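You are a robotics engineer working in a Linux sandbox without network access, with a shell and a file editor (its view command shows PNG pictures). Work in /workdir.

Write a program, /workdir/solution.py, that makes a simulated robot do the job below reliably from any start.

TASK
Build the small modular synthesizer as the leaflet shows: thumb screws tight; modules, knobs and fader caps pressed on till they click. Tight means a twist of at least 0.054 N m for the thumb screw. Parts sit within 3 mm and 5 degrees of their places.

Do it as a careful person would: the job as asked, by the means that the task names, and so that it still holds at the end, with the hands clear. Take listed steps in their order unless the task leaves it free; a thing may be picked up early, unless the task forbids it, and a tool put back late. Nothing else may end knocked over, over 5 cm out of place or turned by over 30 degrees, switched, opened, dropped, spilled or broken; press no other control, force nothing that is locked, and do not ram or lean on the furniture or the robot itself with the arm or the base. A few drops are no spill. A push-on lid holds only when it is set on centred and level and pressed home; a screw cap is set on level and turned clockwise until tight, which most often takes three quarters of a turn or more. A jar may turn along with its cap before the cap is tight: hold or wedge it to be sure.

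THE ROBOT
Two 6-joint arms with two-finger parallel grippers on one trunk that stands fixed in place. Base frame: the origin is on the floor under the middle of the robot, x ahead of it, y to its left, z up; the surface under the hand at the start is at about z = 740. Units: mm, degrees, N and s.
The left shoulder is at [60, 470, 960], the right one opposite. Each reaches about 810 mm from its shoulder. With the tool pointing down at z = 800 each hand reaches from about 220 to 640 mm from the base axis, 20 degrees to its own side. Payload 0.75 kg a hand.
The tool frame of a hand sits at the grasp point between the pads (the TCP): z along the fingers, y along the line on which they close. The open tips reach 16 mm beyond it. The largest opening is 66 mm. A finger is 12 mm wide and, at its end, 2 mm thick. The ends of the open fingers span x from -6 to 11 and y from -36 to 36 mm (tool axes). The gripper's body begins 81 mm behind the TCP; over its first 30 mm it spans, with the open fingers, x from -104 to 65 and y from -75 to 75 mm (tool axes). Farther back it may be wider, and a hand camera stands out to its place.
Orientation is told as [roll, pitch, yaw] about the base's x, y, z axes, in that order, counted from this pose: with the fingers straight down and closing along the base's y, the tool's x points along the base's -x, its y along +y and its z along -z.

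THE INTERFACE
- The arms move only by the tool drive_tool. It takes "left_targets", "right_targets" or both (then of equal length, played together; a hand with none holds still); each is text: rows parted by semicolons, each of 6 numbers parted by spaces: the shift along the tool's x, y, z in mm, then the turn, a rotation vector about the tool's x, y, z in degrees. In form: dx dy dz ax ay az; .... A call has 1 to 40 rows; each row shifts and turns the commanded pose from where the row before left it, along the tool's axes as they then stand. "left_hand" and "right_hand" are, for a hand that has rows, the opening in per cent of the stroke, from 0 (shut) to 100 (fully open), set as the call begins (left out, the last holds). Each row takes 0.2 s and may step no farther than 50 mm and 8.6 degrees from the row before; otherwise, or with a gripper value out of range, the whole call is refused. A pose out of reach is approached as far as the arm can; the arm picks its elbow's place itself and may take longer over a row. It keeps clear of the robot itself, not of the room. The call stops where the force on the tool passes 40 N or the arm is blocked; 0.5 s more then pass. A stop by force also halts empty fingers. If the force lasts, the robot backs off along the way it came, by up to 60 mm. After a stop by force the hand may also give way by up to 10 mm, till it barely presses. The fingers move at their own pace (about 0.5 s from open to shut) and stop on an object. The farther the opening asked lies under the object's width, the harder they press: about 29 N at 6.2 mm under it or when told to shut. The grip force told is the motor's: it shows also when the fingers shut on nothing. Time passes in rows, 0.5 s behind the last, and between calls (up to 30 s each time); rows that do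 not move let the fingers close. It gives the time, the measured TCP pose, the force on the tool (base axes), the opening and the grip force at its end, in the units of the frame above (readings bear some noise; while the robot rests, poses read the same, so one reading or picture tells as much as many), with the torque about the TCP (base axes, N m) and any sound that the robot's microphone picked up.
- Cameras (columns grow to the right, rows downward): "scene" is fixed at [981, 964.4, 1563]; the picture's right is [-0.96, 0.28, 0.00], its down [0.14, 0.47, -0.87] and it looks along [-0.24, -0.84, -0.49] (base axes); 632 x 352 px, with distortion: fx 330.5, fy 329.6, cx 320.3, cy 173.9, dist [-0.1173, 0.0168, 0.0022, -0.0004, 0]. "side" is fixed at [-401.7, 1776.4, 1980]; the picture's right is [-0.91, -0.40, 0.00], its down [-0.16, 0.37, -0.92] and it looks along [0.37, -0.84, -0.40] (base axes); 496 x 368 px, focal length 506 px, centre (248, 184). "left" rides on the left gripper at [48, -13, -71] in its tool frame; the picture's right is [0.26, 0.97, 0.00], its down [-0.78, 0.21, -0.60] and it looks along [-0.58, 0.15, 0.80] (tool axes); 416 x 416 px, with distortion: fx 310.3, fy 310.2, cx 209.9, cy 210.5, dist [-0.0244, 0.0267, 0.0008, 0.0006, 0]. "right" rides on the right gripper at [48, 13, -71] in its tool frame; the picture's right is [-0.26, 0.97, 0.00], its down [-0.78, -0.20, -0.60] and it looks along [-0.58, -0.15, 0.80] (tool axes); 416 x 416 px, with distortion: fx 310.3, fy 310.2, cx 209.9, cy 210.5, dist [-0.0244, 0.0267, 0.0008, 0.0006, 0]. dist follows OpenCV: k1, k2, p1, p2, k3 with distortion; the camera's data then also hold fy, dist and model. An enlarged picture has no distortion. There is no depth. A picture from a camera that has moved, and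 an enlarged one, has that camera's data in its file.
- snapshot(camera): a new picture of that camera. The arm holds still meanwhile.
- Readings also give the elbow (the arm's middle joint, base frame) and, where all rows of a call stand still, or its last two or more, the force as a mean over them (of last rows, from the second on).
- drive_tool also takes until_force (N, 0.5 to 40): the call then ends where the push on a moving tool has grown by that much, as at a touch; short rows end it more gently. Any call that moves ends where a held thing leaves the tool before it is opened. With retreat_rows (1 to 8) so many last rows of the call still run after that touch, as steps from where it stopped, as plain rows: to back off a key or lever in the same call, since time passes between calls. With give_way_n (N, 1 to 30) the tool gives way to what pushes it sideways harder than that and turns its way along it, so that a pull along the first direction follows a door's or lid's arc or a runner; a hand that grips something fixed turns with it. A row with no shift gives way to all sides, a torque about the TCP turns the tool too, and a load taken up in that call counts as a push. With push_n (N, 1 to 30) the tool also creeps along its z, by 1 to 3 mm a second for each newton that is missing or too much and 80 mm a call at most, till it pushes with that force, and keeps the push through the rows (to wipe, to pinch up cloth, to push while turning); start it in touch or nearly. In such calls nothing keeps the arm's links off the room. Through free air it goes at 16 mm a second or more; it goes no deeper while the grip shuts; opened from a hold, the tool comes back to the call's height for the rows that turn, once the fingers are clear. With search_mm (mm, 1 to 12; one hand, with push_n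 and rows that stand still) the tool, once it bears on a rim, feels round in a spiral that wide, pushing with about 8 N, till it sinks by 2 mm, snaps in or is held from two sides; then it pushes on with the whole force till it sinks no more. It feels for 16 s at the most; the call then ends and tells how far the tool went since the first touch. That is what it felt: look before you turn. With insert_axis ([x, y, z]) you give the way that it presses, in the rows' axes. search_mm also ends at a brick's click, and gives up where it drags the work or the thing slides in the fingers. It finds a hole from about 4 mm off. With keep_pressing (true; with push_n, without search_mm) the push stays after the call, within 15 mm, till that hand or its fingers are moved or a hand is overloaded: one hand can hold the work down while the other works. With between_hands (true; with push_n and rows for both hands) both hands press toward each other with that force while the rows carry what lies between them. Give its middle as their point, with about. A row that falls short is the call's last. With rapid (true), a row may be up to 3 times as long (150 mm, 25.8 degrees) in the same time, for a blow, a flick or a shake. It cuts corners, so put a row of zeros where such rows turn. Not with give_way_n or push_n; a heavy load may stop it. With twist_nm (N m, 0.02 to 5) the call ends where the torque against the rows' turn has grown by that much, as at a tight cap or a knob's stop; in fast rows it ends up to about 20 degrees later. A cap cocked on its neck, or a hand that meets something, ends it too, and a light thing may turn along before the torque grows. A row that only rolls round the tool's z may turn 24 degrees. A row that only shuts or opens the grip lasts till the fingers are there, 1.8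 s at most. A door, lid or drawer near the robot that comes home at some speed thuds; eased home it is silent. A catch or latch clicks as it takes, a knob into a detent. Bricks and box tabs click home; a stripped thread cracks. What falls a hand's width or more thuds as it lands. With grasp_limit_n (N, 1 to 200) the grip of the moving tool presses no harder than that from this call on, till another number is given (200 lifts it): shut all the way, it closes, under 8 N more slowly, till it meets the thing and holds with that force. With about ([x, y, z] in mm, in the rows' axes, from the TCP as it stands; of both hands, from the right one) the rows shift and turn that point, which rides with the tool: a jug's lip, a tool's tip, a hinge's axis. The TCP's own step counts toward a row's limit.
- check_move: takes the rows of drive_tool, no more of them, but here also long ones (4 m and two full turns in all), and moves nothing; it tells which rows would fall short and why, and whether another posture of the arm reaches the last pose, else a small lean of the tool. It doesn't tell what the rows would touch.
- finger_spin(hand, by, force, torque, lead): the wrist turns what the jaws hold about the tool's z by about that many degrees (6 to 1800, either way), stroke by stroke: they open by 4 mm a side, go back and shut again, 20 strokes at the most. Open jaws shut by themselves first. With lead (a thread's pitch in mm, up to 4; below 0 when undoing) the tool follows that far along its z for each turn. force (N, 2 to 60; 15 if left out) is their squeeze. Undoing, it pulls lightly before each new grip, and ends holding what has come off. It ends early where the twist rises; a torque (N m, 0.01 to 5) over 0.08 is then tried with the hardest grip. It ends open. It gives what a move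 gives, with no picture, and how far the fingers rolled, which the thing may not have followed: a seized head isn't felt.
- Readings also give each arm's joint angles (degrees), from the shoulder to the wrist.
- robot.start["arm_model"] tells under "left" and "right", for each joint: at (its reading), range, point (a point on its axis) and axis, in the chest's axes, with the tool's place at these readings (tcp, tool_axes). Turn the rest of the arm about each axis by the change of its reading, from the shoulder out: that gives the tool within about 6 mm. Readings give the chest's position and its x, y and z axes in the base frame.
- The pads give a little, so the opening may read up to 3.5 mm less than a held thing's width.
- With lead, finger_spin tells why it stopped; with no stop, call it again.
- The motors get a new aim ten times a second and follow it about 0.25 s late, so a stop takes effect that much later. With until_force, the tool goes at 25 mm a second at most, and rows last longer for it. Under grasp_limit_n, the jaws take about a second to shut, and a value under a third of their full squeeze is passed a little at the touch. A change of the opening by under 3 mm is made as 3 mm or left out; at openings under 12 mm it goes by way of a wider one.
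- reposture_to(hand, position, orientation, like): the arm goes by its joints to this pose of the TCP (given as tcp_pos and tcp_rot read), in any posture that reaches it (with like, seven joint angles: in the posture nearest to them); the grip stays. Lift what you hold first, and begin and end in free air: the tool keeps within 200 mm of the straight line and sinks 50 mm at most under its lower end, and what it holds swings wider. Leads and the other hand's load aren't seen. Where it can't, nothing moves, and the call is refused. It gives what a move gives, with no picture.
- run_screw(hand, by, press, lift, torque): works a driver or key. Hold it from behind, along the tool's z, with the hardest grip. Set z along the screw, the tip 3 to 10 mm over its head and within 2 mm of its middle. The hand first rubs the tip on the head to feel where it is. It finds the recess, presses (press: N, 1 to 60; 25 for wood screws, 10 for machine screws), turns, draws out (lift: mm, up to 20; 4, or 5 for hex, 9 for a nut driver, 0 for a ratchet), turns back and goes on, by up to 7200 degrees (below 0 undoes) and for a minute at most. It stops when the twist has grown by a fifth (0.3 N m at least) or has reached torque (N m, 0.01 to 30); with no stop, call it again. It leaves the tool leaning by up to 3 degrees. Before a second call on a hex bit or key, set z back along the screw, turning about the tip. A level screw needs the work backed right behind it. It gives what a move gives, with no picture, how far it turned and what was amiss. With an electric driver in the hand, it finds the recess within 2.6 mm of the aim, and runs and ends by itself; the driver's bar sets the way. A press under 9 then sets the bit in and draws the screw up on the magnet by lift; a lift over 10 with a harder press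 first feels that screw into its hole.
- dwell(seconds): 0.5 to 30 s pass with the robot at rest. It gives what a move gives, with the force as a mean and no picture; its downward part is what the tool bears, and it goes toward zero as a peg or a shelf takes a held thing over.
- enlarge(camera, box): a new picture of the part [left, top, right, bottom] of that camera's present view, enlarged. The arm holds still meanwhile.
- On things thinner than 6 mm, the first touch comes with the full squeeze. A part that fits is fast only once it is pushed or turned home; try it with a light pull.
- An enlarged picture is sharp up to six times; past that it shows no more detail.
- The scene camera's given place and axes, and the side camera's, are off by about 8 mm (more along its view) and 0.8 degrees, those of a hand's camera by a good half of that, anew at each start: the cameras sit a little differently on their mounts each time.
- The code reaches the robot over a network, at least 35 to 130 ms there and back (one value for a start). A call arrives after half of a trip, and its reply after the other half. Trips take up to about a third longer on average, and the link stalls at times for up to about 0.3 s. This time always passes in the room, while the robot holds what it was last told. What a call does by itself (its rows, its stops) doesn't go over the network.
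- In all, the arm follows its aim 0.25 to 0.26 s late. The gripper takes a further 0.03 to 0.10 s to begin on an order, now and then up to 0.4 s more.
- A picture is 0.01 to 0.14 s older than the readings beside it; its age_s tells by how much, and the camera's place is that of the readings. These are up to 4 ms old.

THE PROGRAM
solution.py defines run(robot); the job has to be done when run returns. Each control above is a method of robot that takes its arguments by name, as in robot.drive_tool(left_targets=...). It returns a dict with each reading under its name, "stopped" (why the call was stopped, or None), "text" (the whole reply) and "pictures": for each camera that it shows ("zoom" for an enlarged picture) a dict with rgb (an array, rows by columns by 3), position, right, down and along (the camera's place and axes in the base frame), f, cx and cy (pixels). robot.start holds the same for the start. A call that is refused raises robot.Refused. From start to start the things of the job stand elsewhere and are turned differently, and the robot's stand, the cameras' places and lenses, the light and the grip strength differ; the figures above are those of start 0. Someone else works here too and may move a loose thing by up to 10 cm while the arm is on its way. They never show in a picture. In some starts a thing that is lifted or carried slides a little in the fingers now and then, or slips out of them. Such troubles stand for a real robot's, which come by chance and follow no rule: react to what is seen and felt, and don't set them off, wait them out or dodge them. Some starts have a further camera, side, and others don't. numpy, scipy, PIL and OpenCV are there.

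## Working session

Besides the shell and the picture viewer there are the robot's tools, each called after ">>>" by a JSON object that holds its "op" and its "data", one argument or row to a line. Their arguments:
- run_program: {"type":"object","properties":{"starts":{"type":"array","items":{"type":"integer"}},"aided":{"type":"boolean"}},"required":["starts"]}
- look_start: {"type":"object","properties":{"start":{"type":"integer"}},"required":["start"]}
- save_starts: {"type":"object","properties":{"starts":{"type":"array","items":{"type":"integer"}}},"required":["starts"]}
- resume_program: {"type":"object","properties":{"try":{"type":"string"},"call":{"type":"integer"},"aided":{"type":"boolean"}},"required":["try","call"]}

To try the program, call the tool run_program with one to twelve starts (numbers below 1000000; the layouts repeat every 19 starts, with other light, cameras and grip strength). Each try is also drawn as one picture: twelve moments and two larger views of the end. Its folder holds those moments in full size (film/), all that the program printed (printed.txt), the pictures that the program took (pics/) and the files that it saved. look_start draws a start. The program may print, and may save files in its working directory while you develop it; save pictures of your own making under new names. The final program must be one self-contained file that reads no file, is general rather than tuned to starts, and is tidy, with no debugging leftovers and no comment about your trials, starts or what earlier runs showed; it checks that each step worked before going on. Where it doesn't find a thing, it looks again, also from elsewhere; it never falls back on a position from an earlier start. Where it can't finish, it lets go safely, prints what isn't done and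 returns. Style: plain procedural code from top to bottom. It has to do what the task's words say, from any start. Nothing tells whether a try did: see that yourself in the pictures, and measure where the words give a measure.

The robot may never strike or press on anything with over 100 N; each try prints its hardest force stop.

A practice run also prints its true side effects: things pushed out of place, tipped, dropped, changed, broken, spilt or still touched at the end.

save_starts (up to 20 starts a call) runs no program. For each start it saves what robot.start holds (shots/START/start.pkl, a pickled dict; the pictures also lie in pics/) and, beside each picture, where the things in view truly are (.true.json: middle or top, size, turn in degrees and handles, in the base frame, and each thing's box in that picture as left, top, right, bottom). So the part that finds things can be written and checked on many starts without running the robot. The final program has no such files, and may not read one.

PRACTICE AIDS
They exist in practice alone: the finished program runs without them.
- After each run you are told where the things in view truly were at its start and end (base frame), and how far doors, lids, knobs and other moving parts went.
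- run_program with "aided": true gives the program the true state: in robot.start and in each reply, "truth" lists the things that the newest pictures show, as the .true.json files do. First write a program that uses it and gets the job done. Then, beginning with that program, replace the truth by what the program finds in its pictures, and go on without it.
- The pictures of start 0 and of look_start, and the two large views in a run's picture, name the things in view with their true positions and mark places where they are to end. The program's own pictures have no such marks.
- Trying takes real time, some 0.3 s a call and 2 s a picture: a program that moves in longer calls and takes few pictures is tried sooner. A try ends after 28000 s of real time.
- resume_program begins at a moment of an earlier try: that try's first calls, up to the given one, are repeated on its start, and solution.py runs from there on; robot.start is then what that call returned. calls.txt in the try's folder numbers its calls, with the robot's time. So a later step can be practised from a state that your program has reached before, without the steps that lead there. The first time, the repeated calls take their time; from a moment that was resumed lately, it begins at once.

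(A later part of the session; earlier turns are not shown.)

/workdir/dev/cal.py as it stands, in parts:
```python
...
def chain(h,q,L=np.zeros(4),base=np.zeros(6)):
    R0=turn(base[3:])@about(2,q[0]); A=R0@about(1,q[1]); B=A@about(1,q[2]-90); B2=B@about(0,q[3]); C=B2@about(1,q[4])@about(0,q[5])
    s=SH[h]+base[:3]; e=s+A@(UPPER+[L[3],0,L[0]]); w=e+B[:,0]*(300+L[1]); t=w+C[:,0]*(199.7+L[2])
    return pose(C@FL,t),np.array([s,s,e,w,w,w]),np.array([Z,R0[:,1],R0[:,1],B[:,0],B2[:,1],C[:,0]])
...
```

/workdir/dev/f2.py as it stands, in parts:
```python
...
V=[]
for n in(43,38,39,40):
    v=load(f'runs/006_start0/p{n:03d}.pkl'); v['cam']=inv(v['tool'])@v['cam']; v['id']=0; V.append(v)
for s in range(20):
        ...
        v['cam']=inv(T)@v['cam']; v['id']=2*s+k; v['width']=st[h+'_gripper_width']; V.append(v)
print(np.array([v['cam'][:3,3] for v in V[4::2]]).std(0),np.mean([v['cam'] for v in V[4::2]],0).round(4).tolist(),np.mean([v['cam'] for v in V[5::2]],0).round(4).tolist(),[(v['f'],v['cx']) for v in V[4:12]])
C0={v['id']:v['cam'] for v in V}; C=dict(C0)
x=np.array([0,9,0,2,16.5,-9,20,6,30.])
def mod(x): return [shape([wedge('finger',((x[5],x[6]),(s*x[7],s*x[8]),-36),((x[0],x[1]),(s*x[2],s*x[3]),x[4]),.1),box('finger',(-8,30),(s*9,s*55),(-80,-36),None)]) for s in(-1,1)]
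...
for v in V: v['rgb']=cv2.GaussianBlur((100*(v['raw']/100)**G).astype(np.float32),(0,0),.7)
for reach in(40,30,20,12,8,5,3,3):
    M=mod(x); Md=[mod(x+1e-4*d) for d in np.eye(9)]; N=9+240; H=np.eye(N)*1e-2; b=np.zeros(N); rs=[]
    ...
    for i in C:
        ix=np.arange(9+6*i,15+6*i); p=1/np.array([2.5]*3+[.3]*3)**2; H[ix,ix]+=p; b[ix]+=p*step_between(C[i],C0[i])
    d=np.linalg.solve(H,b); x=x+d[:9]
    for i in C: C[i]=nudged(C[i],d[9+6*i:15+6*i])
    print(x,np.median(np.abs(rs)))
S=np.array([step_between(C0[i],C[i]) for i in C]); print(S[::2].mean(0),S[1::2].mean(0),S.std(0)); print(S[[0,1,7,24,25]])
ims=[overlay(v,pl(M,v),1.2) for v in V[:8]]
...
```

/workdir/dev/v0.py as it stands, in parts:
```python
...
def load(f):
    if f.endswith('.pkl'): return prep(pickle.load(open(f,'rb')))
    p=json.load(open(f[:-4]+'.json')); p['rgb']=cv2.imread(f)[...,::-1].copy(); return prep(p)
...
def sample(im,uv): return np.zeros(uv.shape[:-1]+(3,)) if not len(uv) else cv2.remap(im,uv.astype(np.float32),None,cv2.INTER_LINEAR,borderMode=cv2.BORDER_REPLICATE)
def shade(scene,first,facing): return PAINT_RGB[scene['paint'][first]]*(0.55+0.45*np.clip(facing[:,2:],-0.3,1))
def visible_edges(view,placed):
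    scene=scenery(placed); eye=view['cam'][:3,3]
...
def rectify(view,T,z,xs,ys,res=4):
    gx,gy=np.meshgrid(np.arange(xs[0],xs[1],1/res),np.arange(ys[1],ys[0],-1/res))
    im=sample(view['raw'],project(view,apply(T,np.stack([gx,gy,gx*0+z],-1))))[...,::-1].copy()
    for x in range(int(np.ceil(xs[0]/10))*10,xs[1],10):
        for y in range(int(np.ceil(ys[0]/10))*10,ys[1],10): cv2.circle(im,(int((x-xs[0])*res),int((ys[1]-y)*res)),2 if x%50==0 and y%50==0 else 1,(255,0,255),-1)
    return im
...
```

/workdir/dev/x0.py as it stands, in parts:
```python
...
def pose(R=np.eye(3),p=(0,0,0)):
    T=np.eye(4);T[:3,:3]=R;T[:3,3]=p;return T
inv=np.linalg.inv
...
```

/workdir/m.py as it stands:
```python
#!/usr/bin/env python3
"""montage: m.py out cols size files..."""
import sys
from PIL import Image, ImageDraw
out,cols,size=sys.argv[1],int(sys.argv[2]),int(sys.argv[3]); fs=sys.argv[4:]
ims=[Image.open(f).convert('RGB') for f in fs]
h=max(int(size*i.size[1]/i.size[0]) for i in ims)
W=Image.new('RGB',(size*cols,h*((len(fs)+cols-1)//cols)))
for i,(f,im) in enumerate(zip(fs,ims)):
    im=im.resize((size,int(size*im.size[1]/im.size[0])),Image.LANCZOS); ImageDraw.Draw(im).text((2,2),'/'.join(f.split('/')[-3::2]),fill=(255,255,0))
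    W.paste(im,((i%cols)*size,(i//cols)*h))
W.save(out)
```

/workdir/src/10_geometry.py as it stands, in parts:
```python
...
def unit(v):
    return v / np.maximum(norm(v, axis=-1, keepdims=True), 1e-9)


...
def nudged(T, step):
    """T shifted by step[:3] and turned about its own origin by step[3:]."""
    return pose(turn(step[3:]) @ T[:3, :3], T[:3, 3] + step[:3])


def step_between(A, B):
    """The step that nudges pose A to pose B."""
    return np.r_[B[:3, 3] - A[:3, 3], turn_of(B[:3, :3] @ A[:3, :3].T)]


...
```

View /workdir/v/a.png

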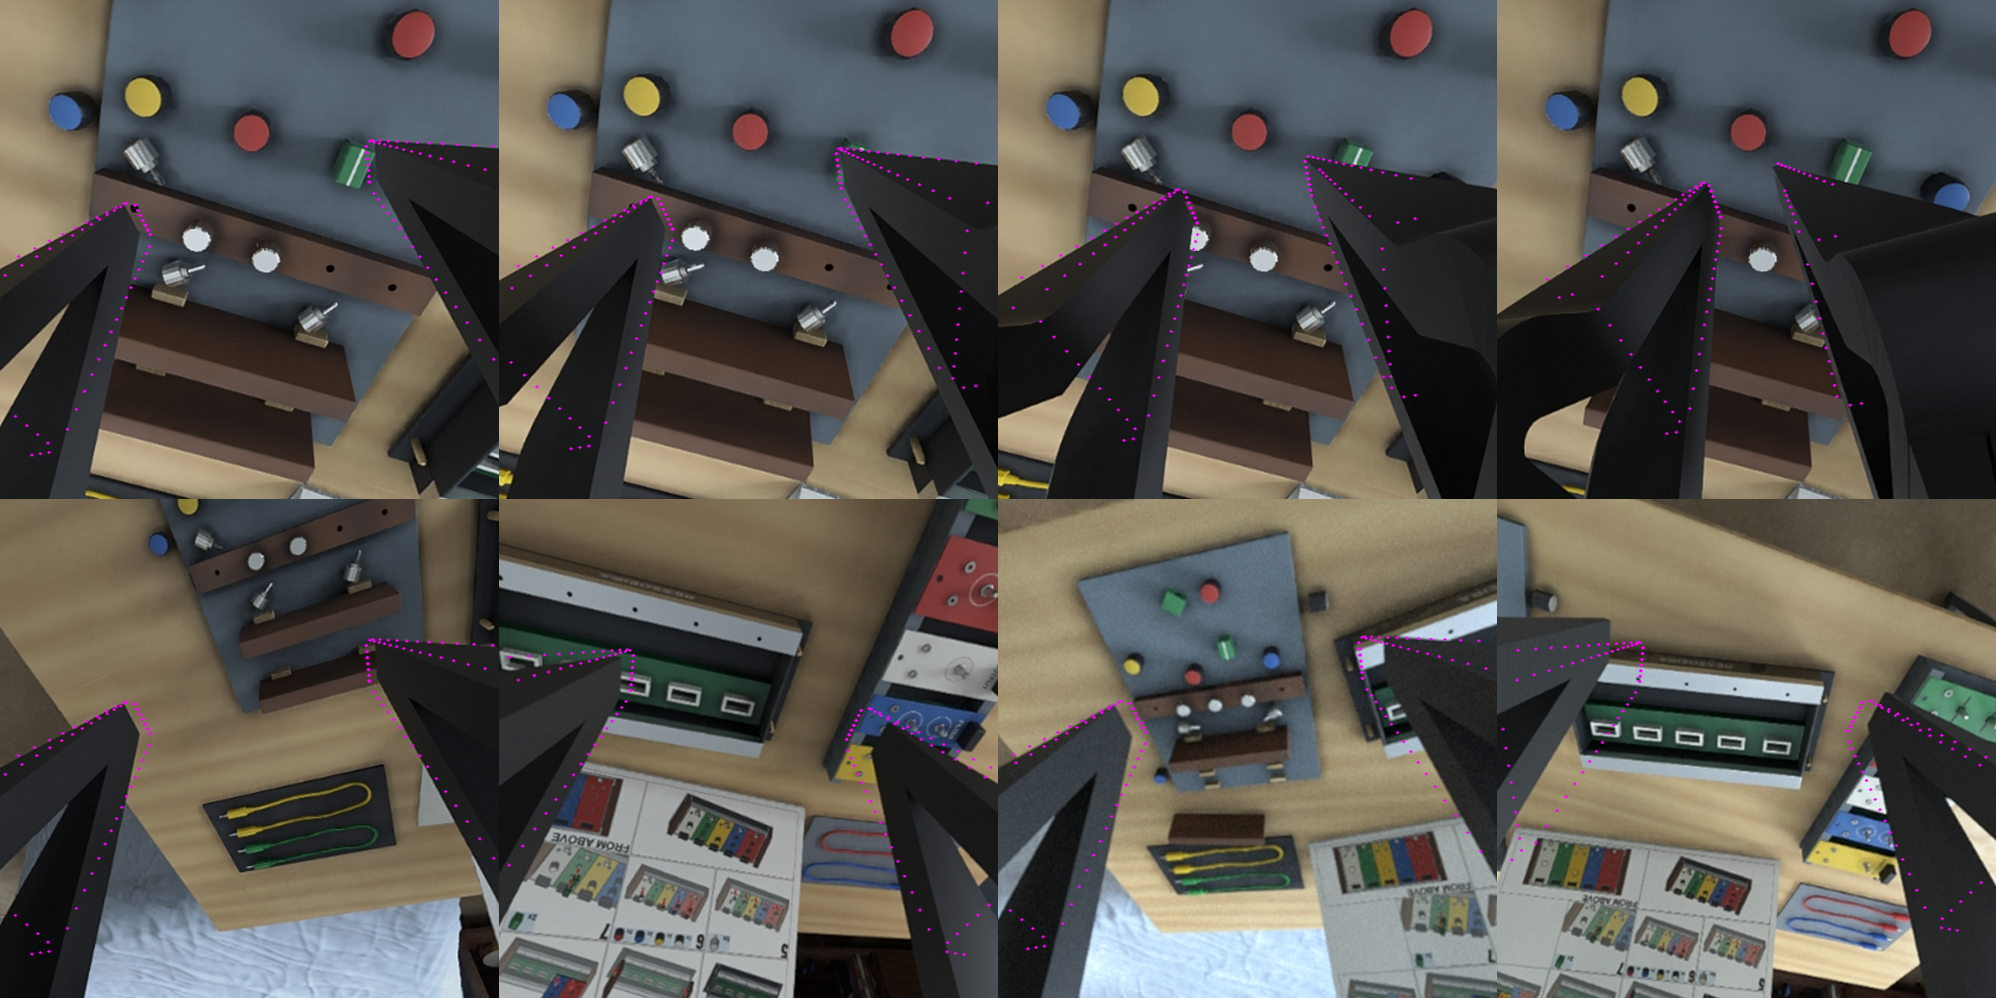

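```bash
cd /workdir && python3 - <<'E'
s=open('dev/f2.py').read()
s=s.replace("G=float","def shade(scene,first,facing): return PAINT_RGB[scene['paint'][first]]\nG=float")
s=s.replace("x=np.array([0,9,0,2,16.5,-9,20,6,30.])","x=np.array([-1,8,0,2,16.5,-9,19,6,26.])")
s=s.replace("(40,30,20,12,8,5,3,3)","(40,30,20,15,12,10,8,6,5,4,3,3,3)").replace("    d=np.linalg.solve(H,b)","    if reach>10: H[:5,:5]+=np.eye(5)*1e6\n    d=np.linalg.solve(H,b)")
s=s.replace("print(np.array([v['cam'][:3,3]","print(np.array([v['cam'][:3,3] for v in V[4:]]).T);(np.array([v['cam'][:3,3]")
open('dev/f2.py','w').write(s)
E
export OMP_NUM_THREADS=1; python3 dev/f2.py 2.2 | tail -7; python3 dev/f2.py 1
```

```text
[-1.41  7.76  0.2   3.34 18.64 -8.57 18.12  1.52 29.02] 0.4193014925508448
[-0.02  0.37  0.07  0.16 -0.04  0.05] [ 0.02  1.18  1.2   0.13  0.05 -0.02] [2.49 1.74 4.18 0.54 0.23 0.77]
[[-1.93 -2.12 -0.5  -1.07  0.69 -0.62]
 [ 0.59  0.5   4.06  0.18  0.17 -0.25]
 [-2.87 -1.73 10.04  0.98 -0.2  -1.19]
 [-2.43 -1.6   3.8   0.76 -0.21 -0.43]
 [ 2.46  3.08 -1.14 -0.11 -0.09 -0.28]]
[[ 48.34  48.05  48.5   48.35  48.19  48.28  47.81  48.07  48.33  48.25  47.78  47.93  48.24  50.45  47.99  48.25  48.09  48.1   44.31  47.53  47.79  47.57  47.81  47.78  47.84  47.53  48.11  48.12
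   48.33  48.45  47.99  47.81  48.16  47.86  47.79  47.73  47.77  47.83  48.06  48.05]
 [ 12.69 -12.68  12.66 -12.87  12.98 -12.57  12.47 -12.94  12.8  -12.43  12.56 -12.95  12.55 -13.79  12.54 -13.06  13.03 -12.16  12.17 -12.73  12.51 -12.89  12.75 -12.8   12.34 -12.85  12.48 -13.19
   12.74 -12.71  12.85 -12.45  12.86 -12.3   12.67 -12.71  12.93 -12.68  12.54 -13.13]
 [-70.11 -71.14 -69.43 -71.65 -69.89 -71.36 -70.01 -71.11 -69.81 -71.49 -69.62 -71.55 -70.15 -69.77 -69.74 -71.27 -69.85 -71.09 -63.77 -71.64 -70.16 -71.25 -69.54 -71.54 -69.96 -71.65 -69.8  -71.42
  -69.86 -71.51 -70.38 -71.5  -69.86 -71.52 -70.1  -71.29 -70.43 -71.33 -69.61 -71.69]]
[ -1.     8.    -0.     2.    16.5  -10.96  20.95   6.07  20.65] 7.233523579741389
[ -1.     8.    -0.     2.    16.5  -12.73  17.63   6.42  29.51] 3.93363272710704
[ -1.     8.    -0.     2.    16.5  -12.81  15.79   6.09  34.57] 2.6105257771752663
[ -1.     8.    -0.     2.    16.5  -12.47  14.54   5.64  37.6 ] 2.0817707090903945
[ -1.     8.    -0.     2.    16.5  -11.83  13.45   5.17  40.59] 1.7881356335296588
[ -1.7    7.17   0.41   3.36  17.88 -11.03  13.35   4.65  40.87] 1.4993914128814345
[ -1.98   7.18   0.58   2.77  18.71 -10.25  13.74   4.19  40.3 ] 1.2324829791919976
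[-2.1   6.44  0.64  4.82 19.   -9.96 14.52  3.97 37.99] 0.9239925543037364
[-2.38  6.49  0.79  4.24 19.29 -9.84 15.23  3.91 35.83] 0.9396106864183815
[-2.61  6.46  0.94  3.82 19.87 -9.43 15.78  3.6  34.51] 0.7511713304795713
[-2.91  6.32  1.15  3.59 20.64 -9.02 16.14  3.32 33.88] 0.5143903404956047
[-3.08  5.92  1.33  4.52 21.16 -8.79 16.51  3.16 32.91] 0.42134855669148485
[-3.2   5.95  1.45  4.15 21.61 -8.48 16.68  2.97 32.58] 0.5427906508636542
[-0.25  0.89 -1.44 -0.05 -0.02  0.26] [0.24 0.21 0.67 0.04 0.01 0.02] [2.53 1.84 4.97 0.65 0.21 0.67]
[[-2.38 -4.31 -0.94 -2.15  0.74 -1.15]
 [ 1.41 -0.05  4.29 -0.26 -0.01  0.56]
 [-4.53 -0.89 13.47  0.61 -0.01 -0.84]
 [-2.64 -0.25  0.35  0.22  0.05  0.07]
 [ 2.81  2.46 -2.34 -0.11 -0.04 -0.05]]
```

View /workdir/v/a.png

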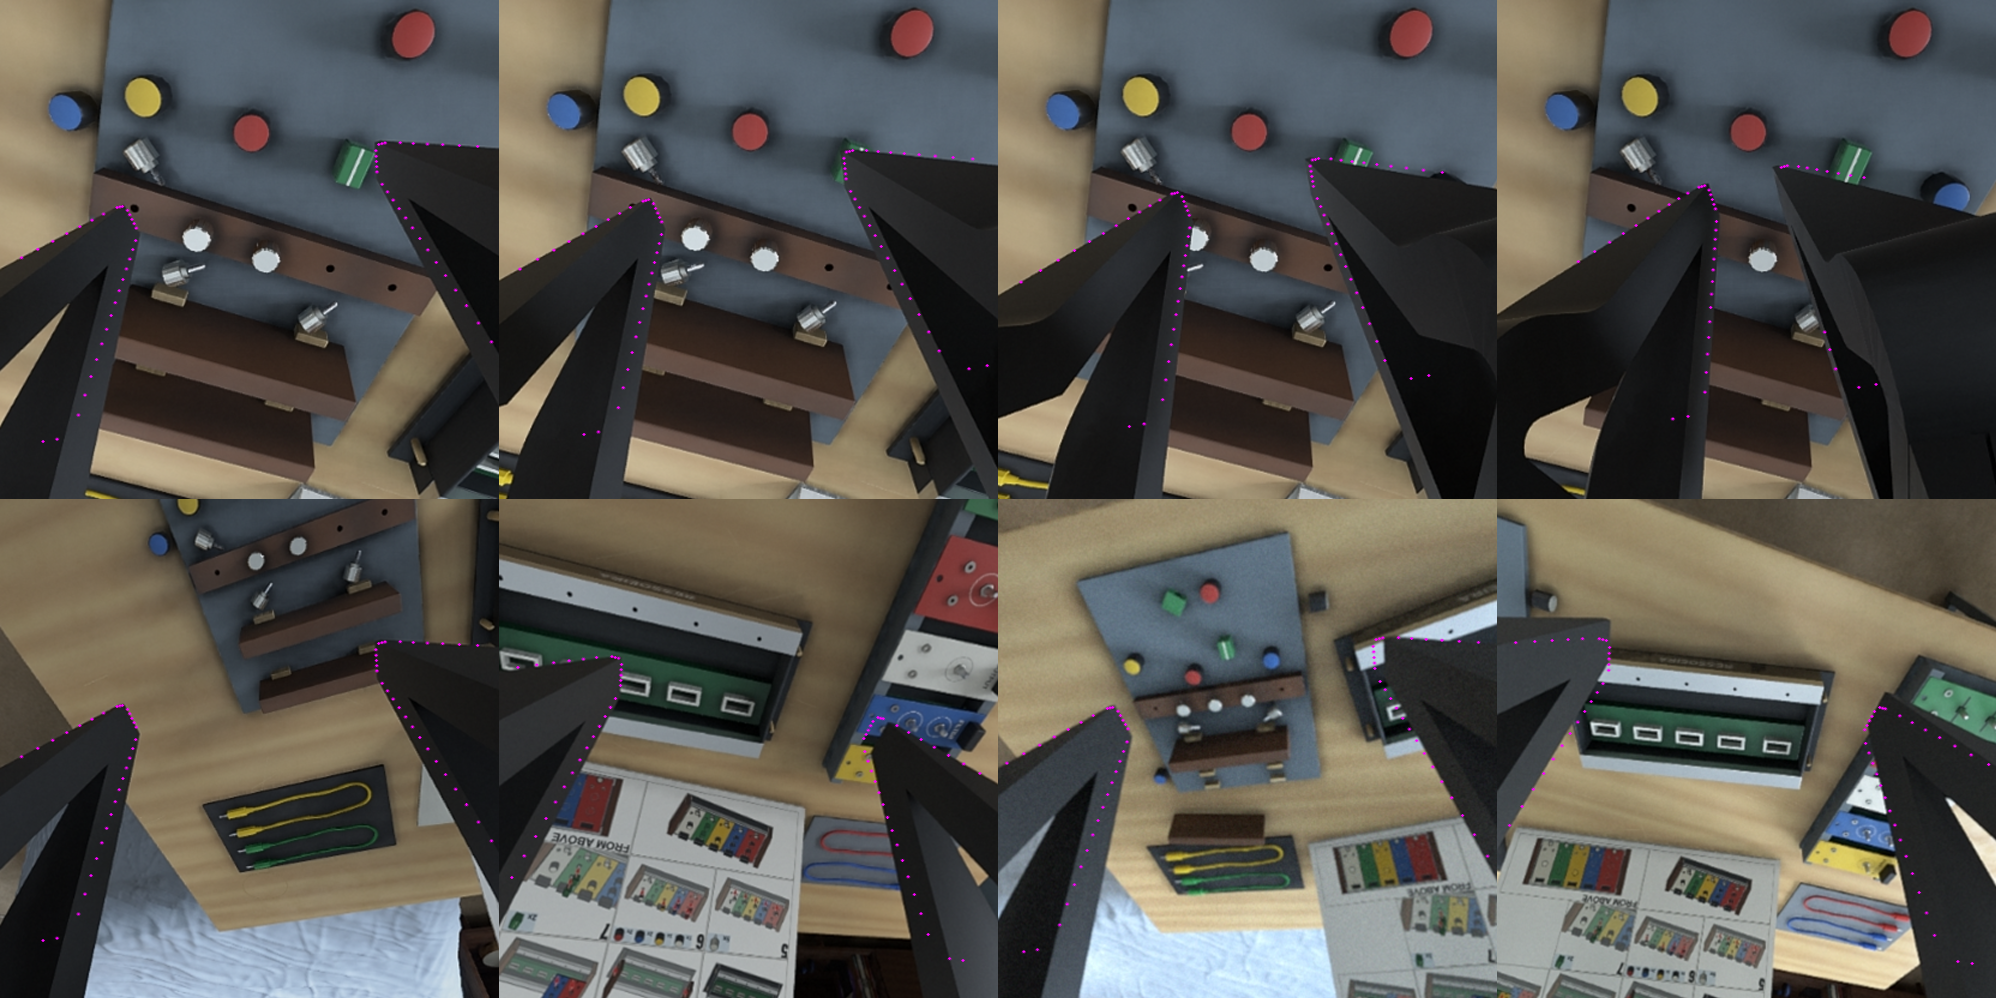

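```bash
cd /workdir && cat > dev/f3.py <<'E'
exec(open('dev/cal.py').read().split("V=pickle")[0])
V=pickle.load(open('dev/cams.pkl','rb')); out=[]
for s,h in((0,'right'),(0,'left'),(3,'left'),(12,'right'),(12,'left')):
    vs=[v for v in V if v['s']==s and v['hand']==h and v['score']>.6 and v['H'] is not None and np.diag(inv(v['H']+1e-6*np.eye(6)))[:3].max()<.5]
    m=inv(vs[0]['tool'])@vs[0]['cam0']; sig=np.array([3]*6+[4]*3+[.5]*3+[5,5,5,.4,.4,0])
    def errs(u):
        x=u*sig; return np.array([step_between(chain(h,v['q']+x[:6],np.zeros(4),x[12:])[0]@inv(chain(h,v['q'])[0])@v['tool']@nudged(m,x[6:12])@pose(at=(0,0,120)),v['cam']@pose(at=(0,0,120))) for v in vs])
    r=least_squares(lambda u:np.r_[(errs(u)/[.25,.25,.25,.08,.08,.08]).ravel(),u],np.zeros(18),loss='soft_l1'); x=r.x*sig
    print(s,h,np.sqrt(np.mean(errs(r.x)**2,0)),x,np.sqrt(np.diag(inv(r.jac.T@r.jac)))[6:12]*sig[6:12], np.mean([step_between(chain(h,v['q'])[0],v['tool']) for v in vs],0),np.std([(inv(v['tool'])@v['cam0'])[:3,3] for v in vs],0))
    ims=[load(v['f']) for v in V if v['s']==s and v['hand']==h and v['tag']=='cal']
    v=ims[0]; v['raw']=np.percentile([i['raw'] for i in ims],75,axis=0).astype(np.uint8); v['cam']=nudged(m,x[6:12]); out.append(v)
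pickle.dump(out,open('dev/fing.pkl','wb'))
ims=[]
for v in out[:2]+out[3:4]:
    v['raw']=(255*(v['raw']/255.)**0.5).astype(np.uint8)
    for sg in(-1,1): ims.append(rectify(v,pose(np.c_[X,unit(Z-sg*Y*.11),-Y],(0,sg*(33+1.8),0)),0,(-20,30),(-50,30),6))
cv2.imwrite('v/a.png',np.vstack([np.hstack(ims),np.hstack([cv2.resize(v['raw'][...,::-1],(600,600)) for v in out[:2]+out[3:4]])]))
E
OMP_NUM_THREADS=1 python3 dev/f3.py
```

```text
0 right [0.29 0.38 0.35 0.09 0.09 0.1 ] [ 0.35 -0.47  0.5  -1.18  0.17  3.93 -2.64  0.21 -1.82 -0.07  0.59  0.08  2.99  1.87  0.35 -0.14  0.13  0.  ] [0.15 0.42 0.35 0.02 0.02 0.5 ] [ 0.01 -0.   -0.12  0.03 -0.01 -0.04] [0.37 0.45 0.22]
0 left [0.21 0.42 0.27 0.09 0.09 0.08] [-0.76 -0.05  0.13  2.58  0.77  1.35  0.23 -0.4   7.53 -0.02  0.11  0.06  2.47 -2.78 -0.51  0.16 -0.17  0.  ] [0.14 0.42 0.3  0.02 0.02 0.5 ] [ 0.09 -0.04  0.02 -0.03 -0.03  0.03] [0.46 0.37 0.26]
3 left [0.27 0.35 0.27 0.12 0.09 0.06] [-0.37  0.25  0.36  0.4   0.68  1.57 -4.8  -1.8   7.02  0.59  0.41  0.06  4.93  0.74 -1.32 -0.23 -0.47  0.  ] [0.2  0.4  0.81 0.04 0.05 0.5 ] [-0.04 -0.09 -0.08 -0.03  0.01  0.03] [0.33 0.38 0.15]
12 right [0.23 0.32 0.37 0.08 0.1  0.07] [ 0.3   0.01  0.1  -0.9  -0.17  1.96 -3.95 -2.19  1.7   0.32 -0.04  0.08  0.12  0.52 -0.02  0.06 -0.01  0.  ] [0.13 0.41 0.31 0.03 0.02 0.5 ] [ 0.06  0.04 -0.07  0.04 -0.   -0.05] [0.32 0.22 0.17]
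12 left [0.2  0.36 0.2  0.1  0.08 0.1 ] [-0.52 -0.46  0.97  1.21  1.75 -0.99  2.22  4.4  -1.64 -0.13  0.1  -0.05 11.02 -0.84  0.49  0.04 -0.06  0.  ] [0.19 0.46 0.73 0.04 0.05 0.5 ] [ 0.13  0.07  0.01 -0.01 -0.05  0.04] [0.22 0.58 0.21]
```

View /workdir/v/a.png

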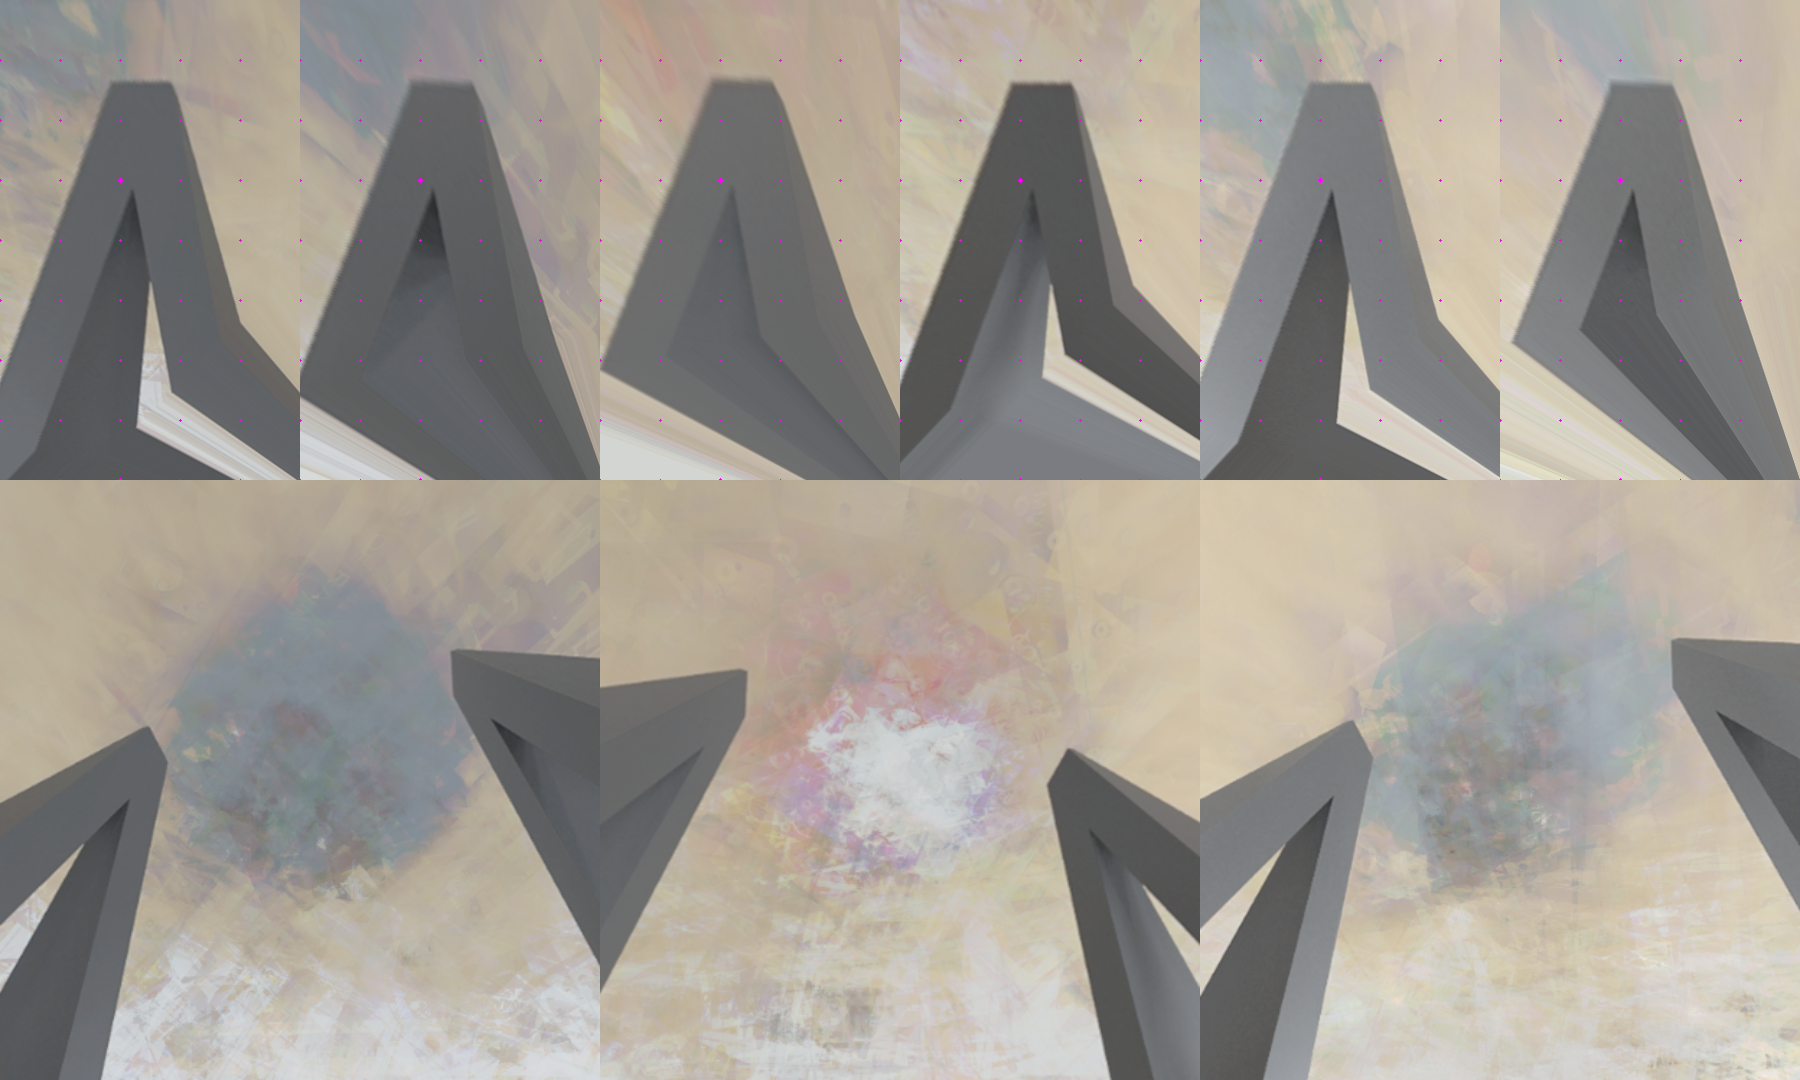

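```bash
cd /workdir && export OMP_NUM_THREADS=1 && cat > dev/f4.py <<'E'
src=open('dev/f2.py').read()
exec(src.split("V=[]")[0])
V=pickle.load(open('dev/fing.pkl','rb'))
for i,v in enumerate(V): v['id']=i
for n in(38,39,40):
    v=load(f'runs/006_start0/p{n:03d}.pkl'); v['cam']=V[0]['cam']; v['id']=0; V.append(v)
exec("C0="+src.split("C0=")[1].replace("[-1,8,0,2,16.5,-9,19,6,26.]","[-1.5,8.7,0,2,16.3,-21,19,6,24.]").replace("(40,30,20,15,12,10,8,6,5,4,3,3,3)","(15,10,8,5,3,3,3)").replace("[2.5]*3+[.3]*3","[.3,.5,.5,.1,.1,.5]").replace("; print(S[[0,1,7,24,25]])","; print(S)").replace("(-8,30)","(-20,30)"))
E
python3 dev/f4.py 1 | tail -7;python3 dev/f4.py 2.2 | tail -7
for k in "v['tool']" "v['cam0']@inv(m)" "chain(h,v['q'])[0]"; do python3 - "$k" <<'E'
import sys
s=open('dev/f3.py').read().split("    ims=[load")[0].replace("[0])@v['tool']@","[0])@"+sys.argv[1]+"@").split("    print(s,h")[0]+"    print(s,h,np.sqrt(np.mean(errs(r.x)**2,0)),np.std([step_between(chain(h,v['q'])[0],v['tool']) for v in vs],0),np.std([step_between(chain(h,v['q'])[0]@m,v['cam0']) for v in vs],0))"
exec(s)
E
done
```

```text
[ -1.75   8.16   0.1    2.25  16.29 -20.49  18.62   5.25  25.18] 0.07960566923616647
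[ 0.07  0.1   0.27 -0.03  0.01  0.17] [-0.1  -0.13 -0.23 -0.   -0.02 -0.05] [0.19 0.23 0.53 0.04 0.02 0.15]
[[-0.15  0.1  -0.36  0.01  0.02  0.07]
 [-0.15 -0.38 -0.29 -0.03 -0.01 -0.19]
 [ 0.36  0.29  1.09 -0.02  0.    0.25]
 [-0.05  0.11 -0.17  0.02 -0.02  0.09]
 [-0.01 -0.09  0.08 -0.08  0.02  0.19]]
[ -1.84   8.19   0.09   2.15  16.4  -20.6   18.64   5.26  25.19] 0.07955071562338999
[ 0.08  0.11  0.2  -0.03  0.01  0.17] [-0.12 -0.13 -0.23 -0.   -0.02 -0.05] [0.2  0.23 0.48 0.04 0.02 0.16]
[[-0.17  0.11 -0.34  0.01  0.02  0.07]
 [-0.15 -0.39 -0.36 -0.03 -0.02 -0.2 ]
 [ 0.39  0.29  0.96 -0.02 -0.    0.26]
 [-0.09  0.13 -0.1   0.02 -0.02  0.1 ]
 [ 0.01 -0.08 -0.01 -0.08  0.02  0.19]]
0 right [0.29 0.38 0.35 0.09 0.09 0.1 ] [0.29 0.2  0.28 0.06 0.06 0.05] [0.76 0.9  0.36 0.11 0.1  0.13]
0 left [0.21 0.42 0.27 0.09 0.09 0.08] [0.27 0.19 0.24 0.05 0.06 0.05] [0.44 0.34 0.29 0.1  0.07 0.09]
3 left [0.27 0.35 0.27 0.12 0.09 0.06] [0.27 0.32 0.18 0.06 0.05 0.06] [0.32 0.31 0.24 0.08 0.1  0.06]
12 right [0.23 0.32 0.37 0.08 0.1  0.07] [0.25 0.18 0.23 0.06 0.04 0.05] [0.44 0.45 0.23 0.06 0.07 0.1 ]
12 left [0.2  0.36 0.2  0.1  0.08 0.1 ] [0.2  0.33 0.18 0.06 0.04 0.05] [0.41 0.35 0.35 0.05 0.06 0.11]
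0 right [0.18 0.34 0.33 0.06 0.08 0.05] [0.29 0.2  0.28 0.06 0.06 0.05] [0.76 0.9  0.36 0.11 0.1  0.13]
0 left [0.24 0.38 0.35 0.08 0.07 0.05] [0.27 0.19 0.24 0.05 0.06 0.05] [0.44 0.34 0.29 0.1  0.07 0.09]
3 left [0.3  0.24 0.33 0.09 0.09 0.05] [0.27 0.32 0.18 0.06 0.05 0.06] [0.32 0.31 0.24 0.08 0.1  0.06]
12 right [0.23 0.32 0.37 0.08 0.09 0.07] [0.25 0.18 0.23 0.06 0.04 0.05] [0.44 0.45 0.23 0.06 0.07 0.1 ]
12 left [0.17 0.41 0.3  0.13 0.06 0.05] [0.2  0.33 0.18 0.06 0.04 0.05] [0.41 0.35 0.35 0.05 0.06 0.11]
0 right [0.43 0.39 0.43 0.09 0.09 0.12] [0.29 0.2  0.28 0.06 0.06 0.05] [0.76 0.9  0.36 0.11 0.1  0.13]
0 left [0.31 0.49 0.34 0.08 0.09 0.08] [0.27 0.19 0.24 0.05 0.06 0.05] [0.44 0.34 0.29 0.1  0.07 0.09]
3 left [0.37 0.34 0.36 0.09 0.1  0.07] [0.27 0.32 0.18 0.06 0.05 0.06] [0.32 0.31 0.24 0.08 0.1  0.06]
12 right [0.26 0.31 0.39 0.08 0.11 0.08] [0.25 0.18 0.23 0.06 0.04 0.05] [0.44 0.45 0.23 0.06 0.07 0.1 ]
12 left [0.29 0.49 0.22 0.09 0.08 0.11] [0.2  0.33 0.18 0.06 0.04 0.05] [0.41 0.35 0.35 0.05 0.06 0.11]
```

View /workdir/v/a.png

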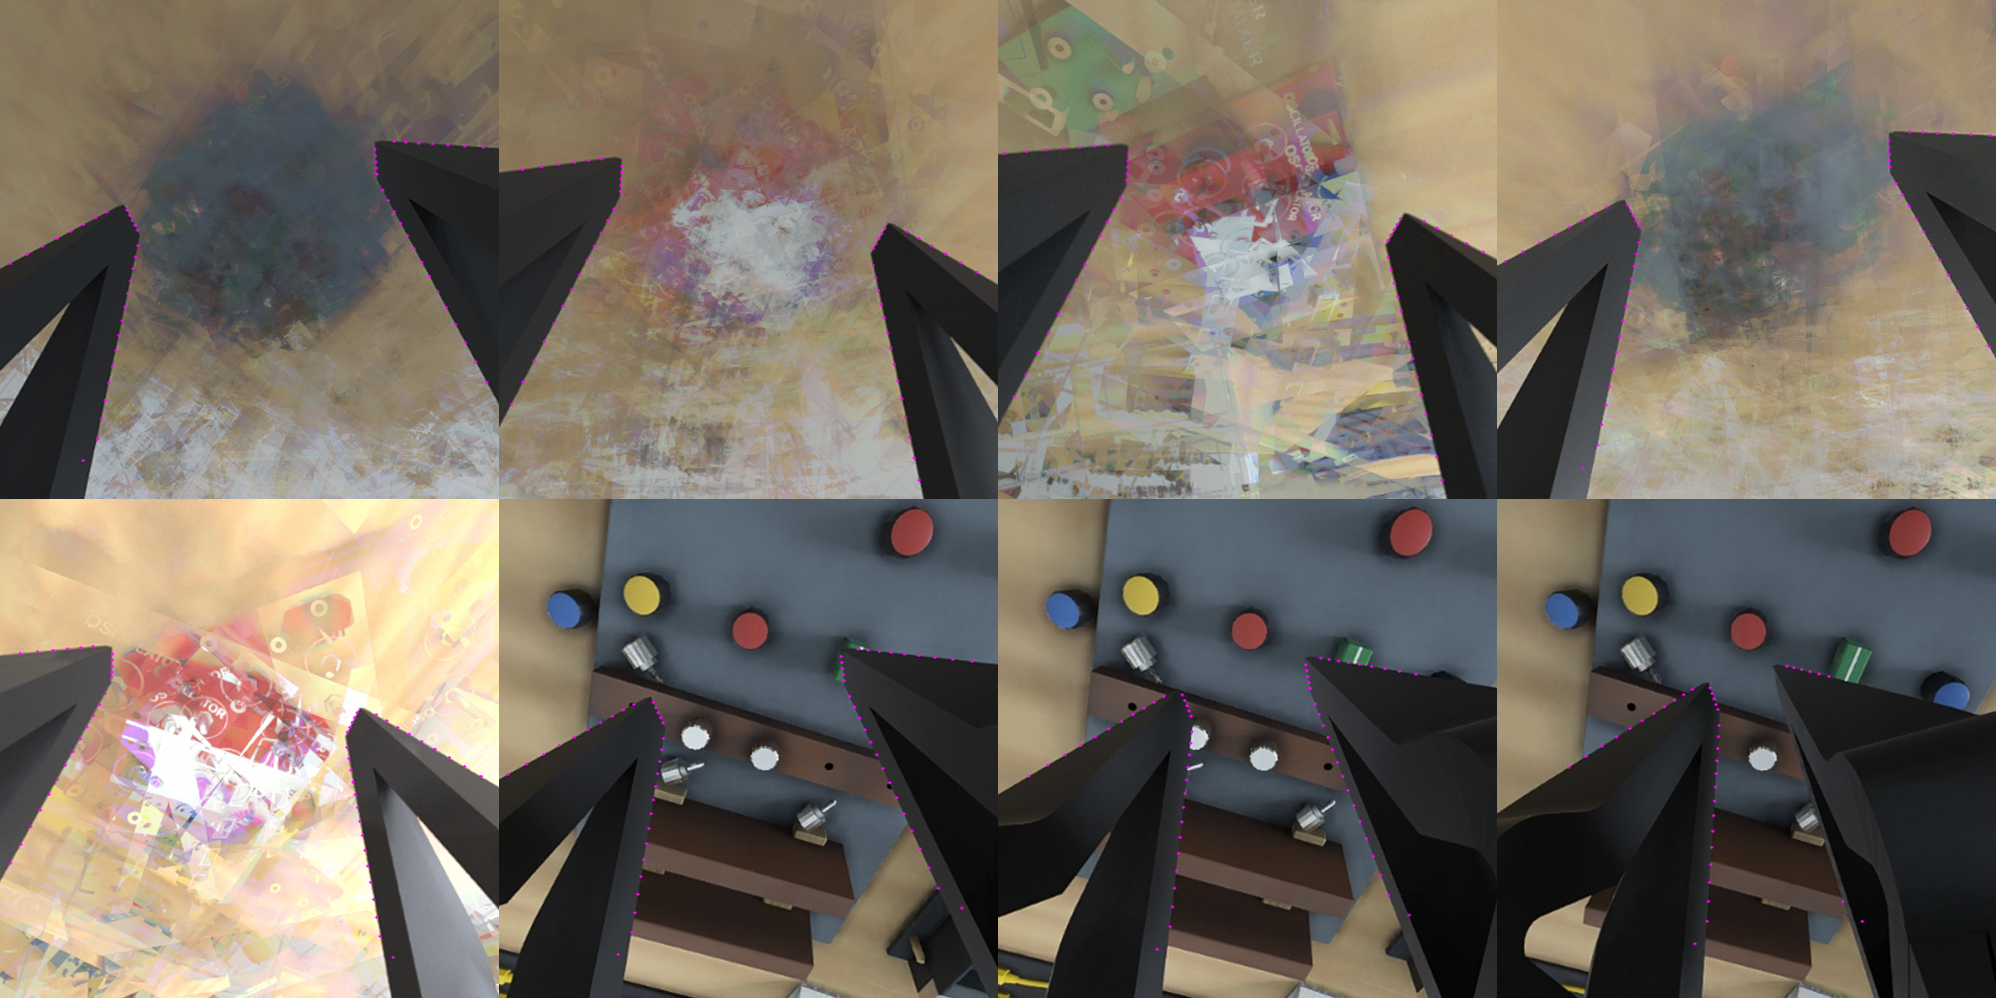

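```bash
cd /workdir
grep -n "cmd" runs/008_start0/log.txt | tail -42 | cut -c1-260
```

```text
1:t=1.6 real 1.83 l cmd [430. 170. 870.] err [2.2 0.5 7.6] dq [ 0.28 -0.54 -0.65 -0.16  0.86  0.04] F [2.1, -1.3, 4.3] w 66.0 0.0 
2:t=3.4 real 2.00 r cmd [ 430. -170.  870.] err [ 0.1 -2.5  3.4] dq [-0.22 -0.34 -0.12 -0.06  0.77  0.1 ] F [-6.9, -5.0, 1.2] w 66.0 0.1 
3:t=50.5 real 1.68 l cmd [560. 220. 870.] err [ -3.7   0.2 -11.5] dq [ 0.03  1.04  0.18 -0.93  0.25  0.26] F [11.5, -5.3, -2.8] w 66.0 0.0 
4:t=52.1 real 1.79 r cmd [ 560. -220.  870.] err [-1.4  0.5 -9.9] dq [ 0.16  1.35 -0.86 -0.39  1.19  0.54] F [11.5, 5.2, -3.2] w 66.0 0.1 
5:t=99.6 real 2.35 l cmd [330. 330. 870.] err [ 2.2 -0.1  0.7] dq [ 0.7   0.14 -0.35 -1.04  0.05  0.95] F [7.6, -3.9, -3.0] w 66.0 0.0 
6:t=101.6 real 2.11 r cmd [ 330. -330.  870.] err [ 2.3  1.3 -2.8] dq [-0.12  0.68 -0.21  0.27 -0.67 -0.19] F [5.7, 3.5, -4.0] w 66.0 0.1 
7:t=149.3 real 2.27 r cmd [270. -20. 800.] err [ 0.8  0.5 -0.4] dq [ 0.07  0.31 -0.52 -0.38  0.43 -0.14] F [-4.9, -9.0, 1.9] w 0.0 23.1 
8:t=152.4 real 3.07 r cmd [270. -20. 740.] err [ 2.4  1.9 15.5] dq [ 0.01 -1.45 -0.69 -0.51  2.06 -0.09] F [1.4, 2.6, 2.7] w 0.0 22.4 stopped in row 6 (right hand): the force on the tool changed by as much as was asked; the commanded pose now lies on the row's
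9:t=153.6 real 1.80 r cmd [270. -20. 740.] err [ 2.4  1.9 15.5] dq [ 0.01 -1.45 -0.69 -0.51  2.06 -0.09] F [0.5, 3.1, 0.7] w 0.0 22.4 
10:t=154.4 real 0.99 r cmd [270. -20. 735.] err [ 2.4  1.9 20.5] dq [-0.02 -2.09 -0.55 -0.41  2.51 -0.18] F [-2.9, -5.9, 6.7] w 0.0 22.4 
11:t=155.2 real 0.96 r cmd [270. -20. 730.] err [ 2.5  2.  25.4] dq [-0.01 -2.73 -0.4  -0.48  2.92 -0.22] F [-2.1, -5.6, 15.9] w 0.0 22.7 
12:t=156.0 real 1.06 r cmd [270. -20. 725.] err [ 2.6  2.1 30.4] dq [-0.01 -3.34 -0.34 -0.48  3.46 -0.23] F [-7.3, -15.8, 23.4] w 0.0 23.1 
13:t=157.2 real 1.51 r cmd [270. -20. 765.] err [ 1.2 -0.6  5. ] dq [-0.01 -0.15 -0.85 -0.42  1.73 -0.29] F [1.9, 3.5, -6.5] w 0.0 22.7 
14:t=159.4 real 2.52 r cmd [270. -20. 765.] err [ 2.9  3.  -9.4] dq [-0.02  1.45 -0.74 -0.42 -1.2  -0.17] F [-7.3, -15.8, 21.3] w 0.0 22.9 
15:t=160.7 real 1.50 r cmd [270. -20. 765.] err [ 2.9  3.  -9.4] dq [-0.02  1.45 -0.74 -0.42 -1.2  -0.17] F [-6.5, -15.8, 21.2] w 0.0 22.5 
16:t=161.9 real 1.78 r cmd [270. -20. 805.] err [  1.5  -0.  -33.4] dq [-0.04  3.9  -0.11 -0.36 -3.34 -0.24] F [2.8, 7.9, -5.9] w 0.0 22.9 
```

```bash
cd /workdir && python3 - <<'E'
import pickle,glob,json
st=pickle.load(open('shots/0/start.pkl','rb'))
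print(st['arm_model']['right']); print([j['range'] for j in st['arm_model']['left']['joints']] if 'joints' in st['arm_model']['left'] else '')
seen={}
for f in glob.glob('runs/00[67]*/p*.pkl'):
    for t in pickle.load(open(f,'rb'))['truth'] or []:
        if any(k in t['name'] for k in('leaflet','mat','holder','cap')): seen[(f.split('/')[1],t['name'])]=t
for k,t in seen.items(): print(k[0],{a:b for a,b in t.items() if a!='box'})
E
python3 m.py v/a.png 4 480 runs/004_start{1,3,6,7}/pics/004_left.png runs/004_start{5,6,7,8}/pics/006_left.png; ls runs/004_start5/pics
```

```text
{'at': [31.37, 0.74, 0.0, 91.75, -0.01, 88.33, 31.2], 'range': [[-175.0, 175.0], [-104.0, 70.0], [0.0, 0.0], [2.0, 178.0], [-175.0, 175.0], [-105.0, 126.0], [-175.0, 175.0]], 'point': [[60.0, -470.0, -48.0], [60.0, -470.0, 0.0], [60.0, -470.0, 0.0], [114.2, -437.0, 299.2], [284.8, -332.9, 290.5], [370.1, -280.9, 286.1], [368.8, -281.7, 181.4]], 'axis': [[0.0, 0.0, 1.0], [-0.5206, 0.8538, 0.0], [0.0, 0.0, 0.0], [-0.5206, 0.8538, 0.0], [0.853, 0.5201, -0.0436], [-0.5206, 0.8538, -0.0003], [-0.0122, -0.0078, -0.9999]], 'slides': [False, False, False, False, False, False, False], 'tcp': [367.7, -282.5, 86.4], 'tool_axes': [[-0.9999, -0.0023, 0.0115], [-0.0024, 1.0, -0.0077], [-0.0114, -0.0078, -0.9999]]}

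007_start12 {'name': 'green fader cap', 'centre': [475.0, -373.0, 749.0], 'size': [12.0, 18.0, 16.0], 'yaw': -84.0, 'tilt': 90, 'foot_top_z': [740.0, 758.0]}
000_left.json
000_left.png
000_right.json
000_right.png
000_scene.json
000_scene.png
000_side.json
000_side.png
002_right.json
002_right.png
004_left.json
004_left.png
006_left.json
006_left.pngTraceback (most recent call last):
  File "/workdir/m.py", line 6, in <module>
    ims=[Image.open(f).convert('RGB') for f in fs]
         ~~~~~~~~~~^^^
    fp = builtins.open(filename, "rb")
FileNotFoundError: [Errno 2] No such file or directory: 'runs/004_start8/pics/006_left.png'
```

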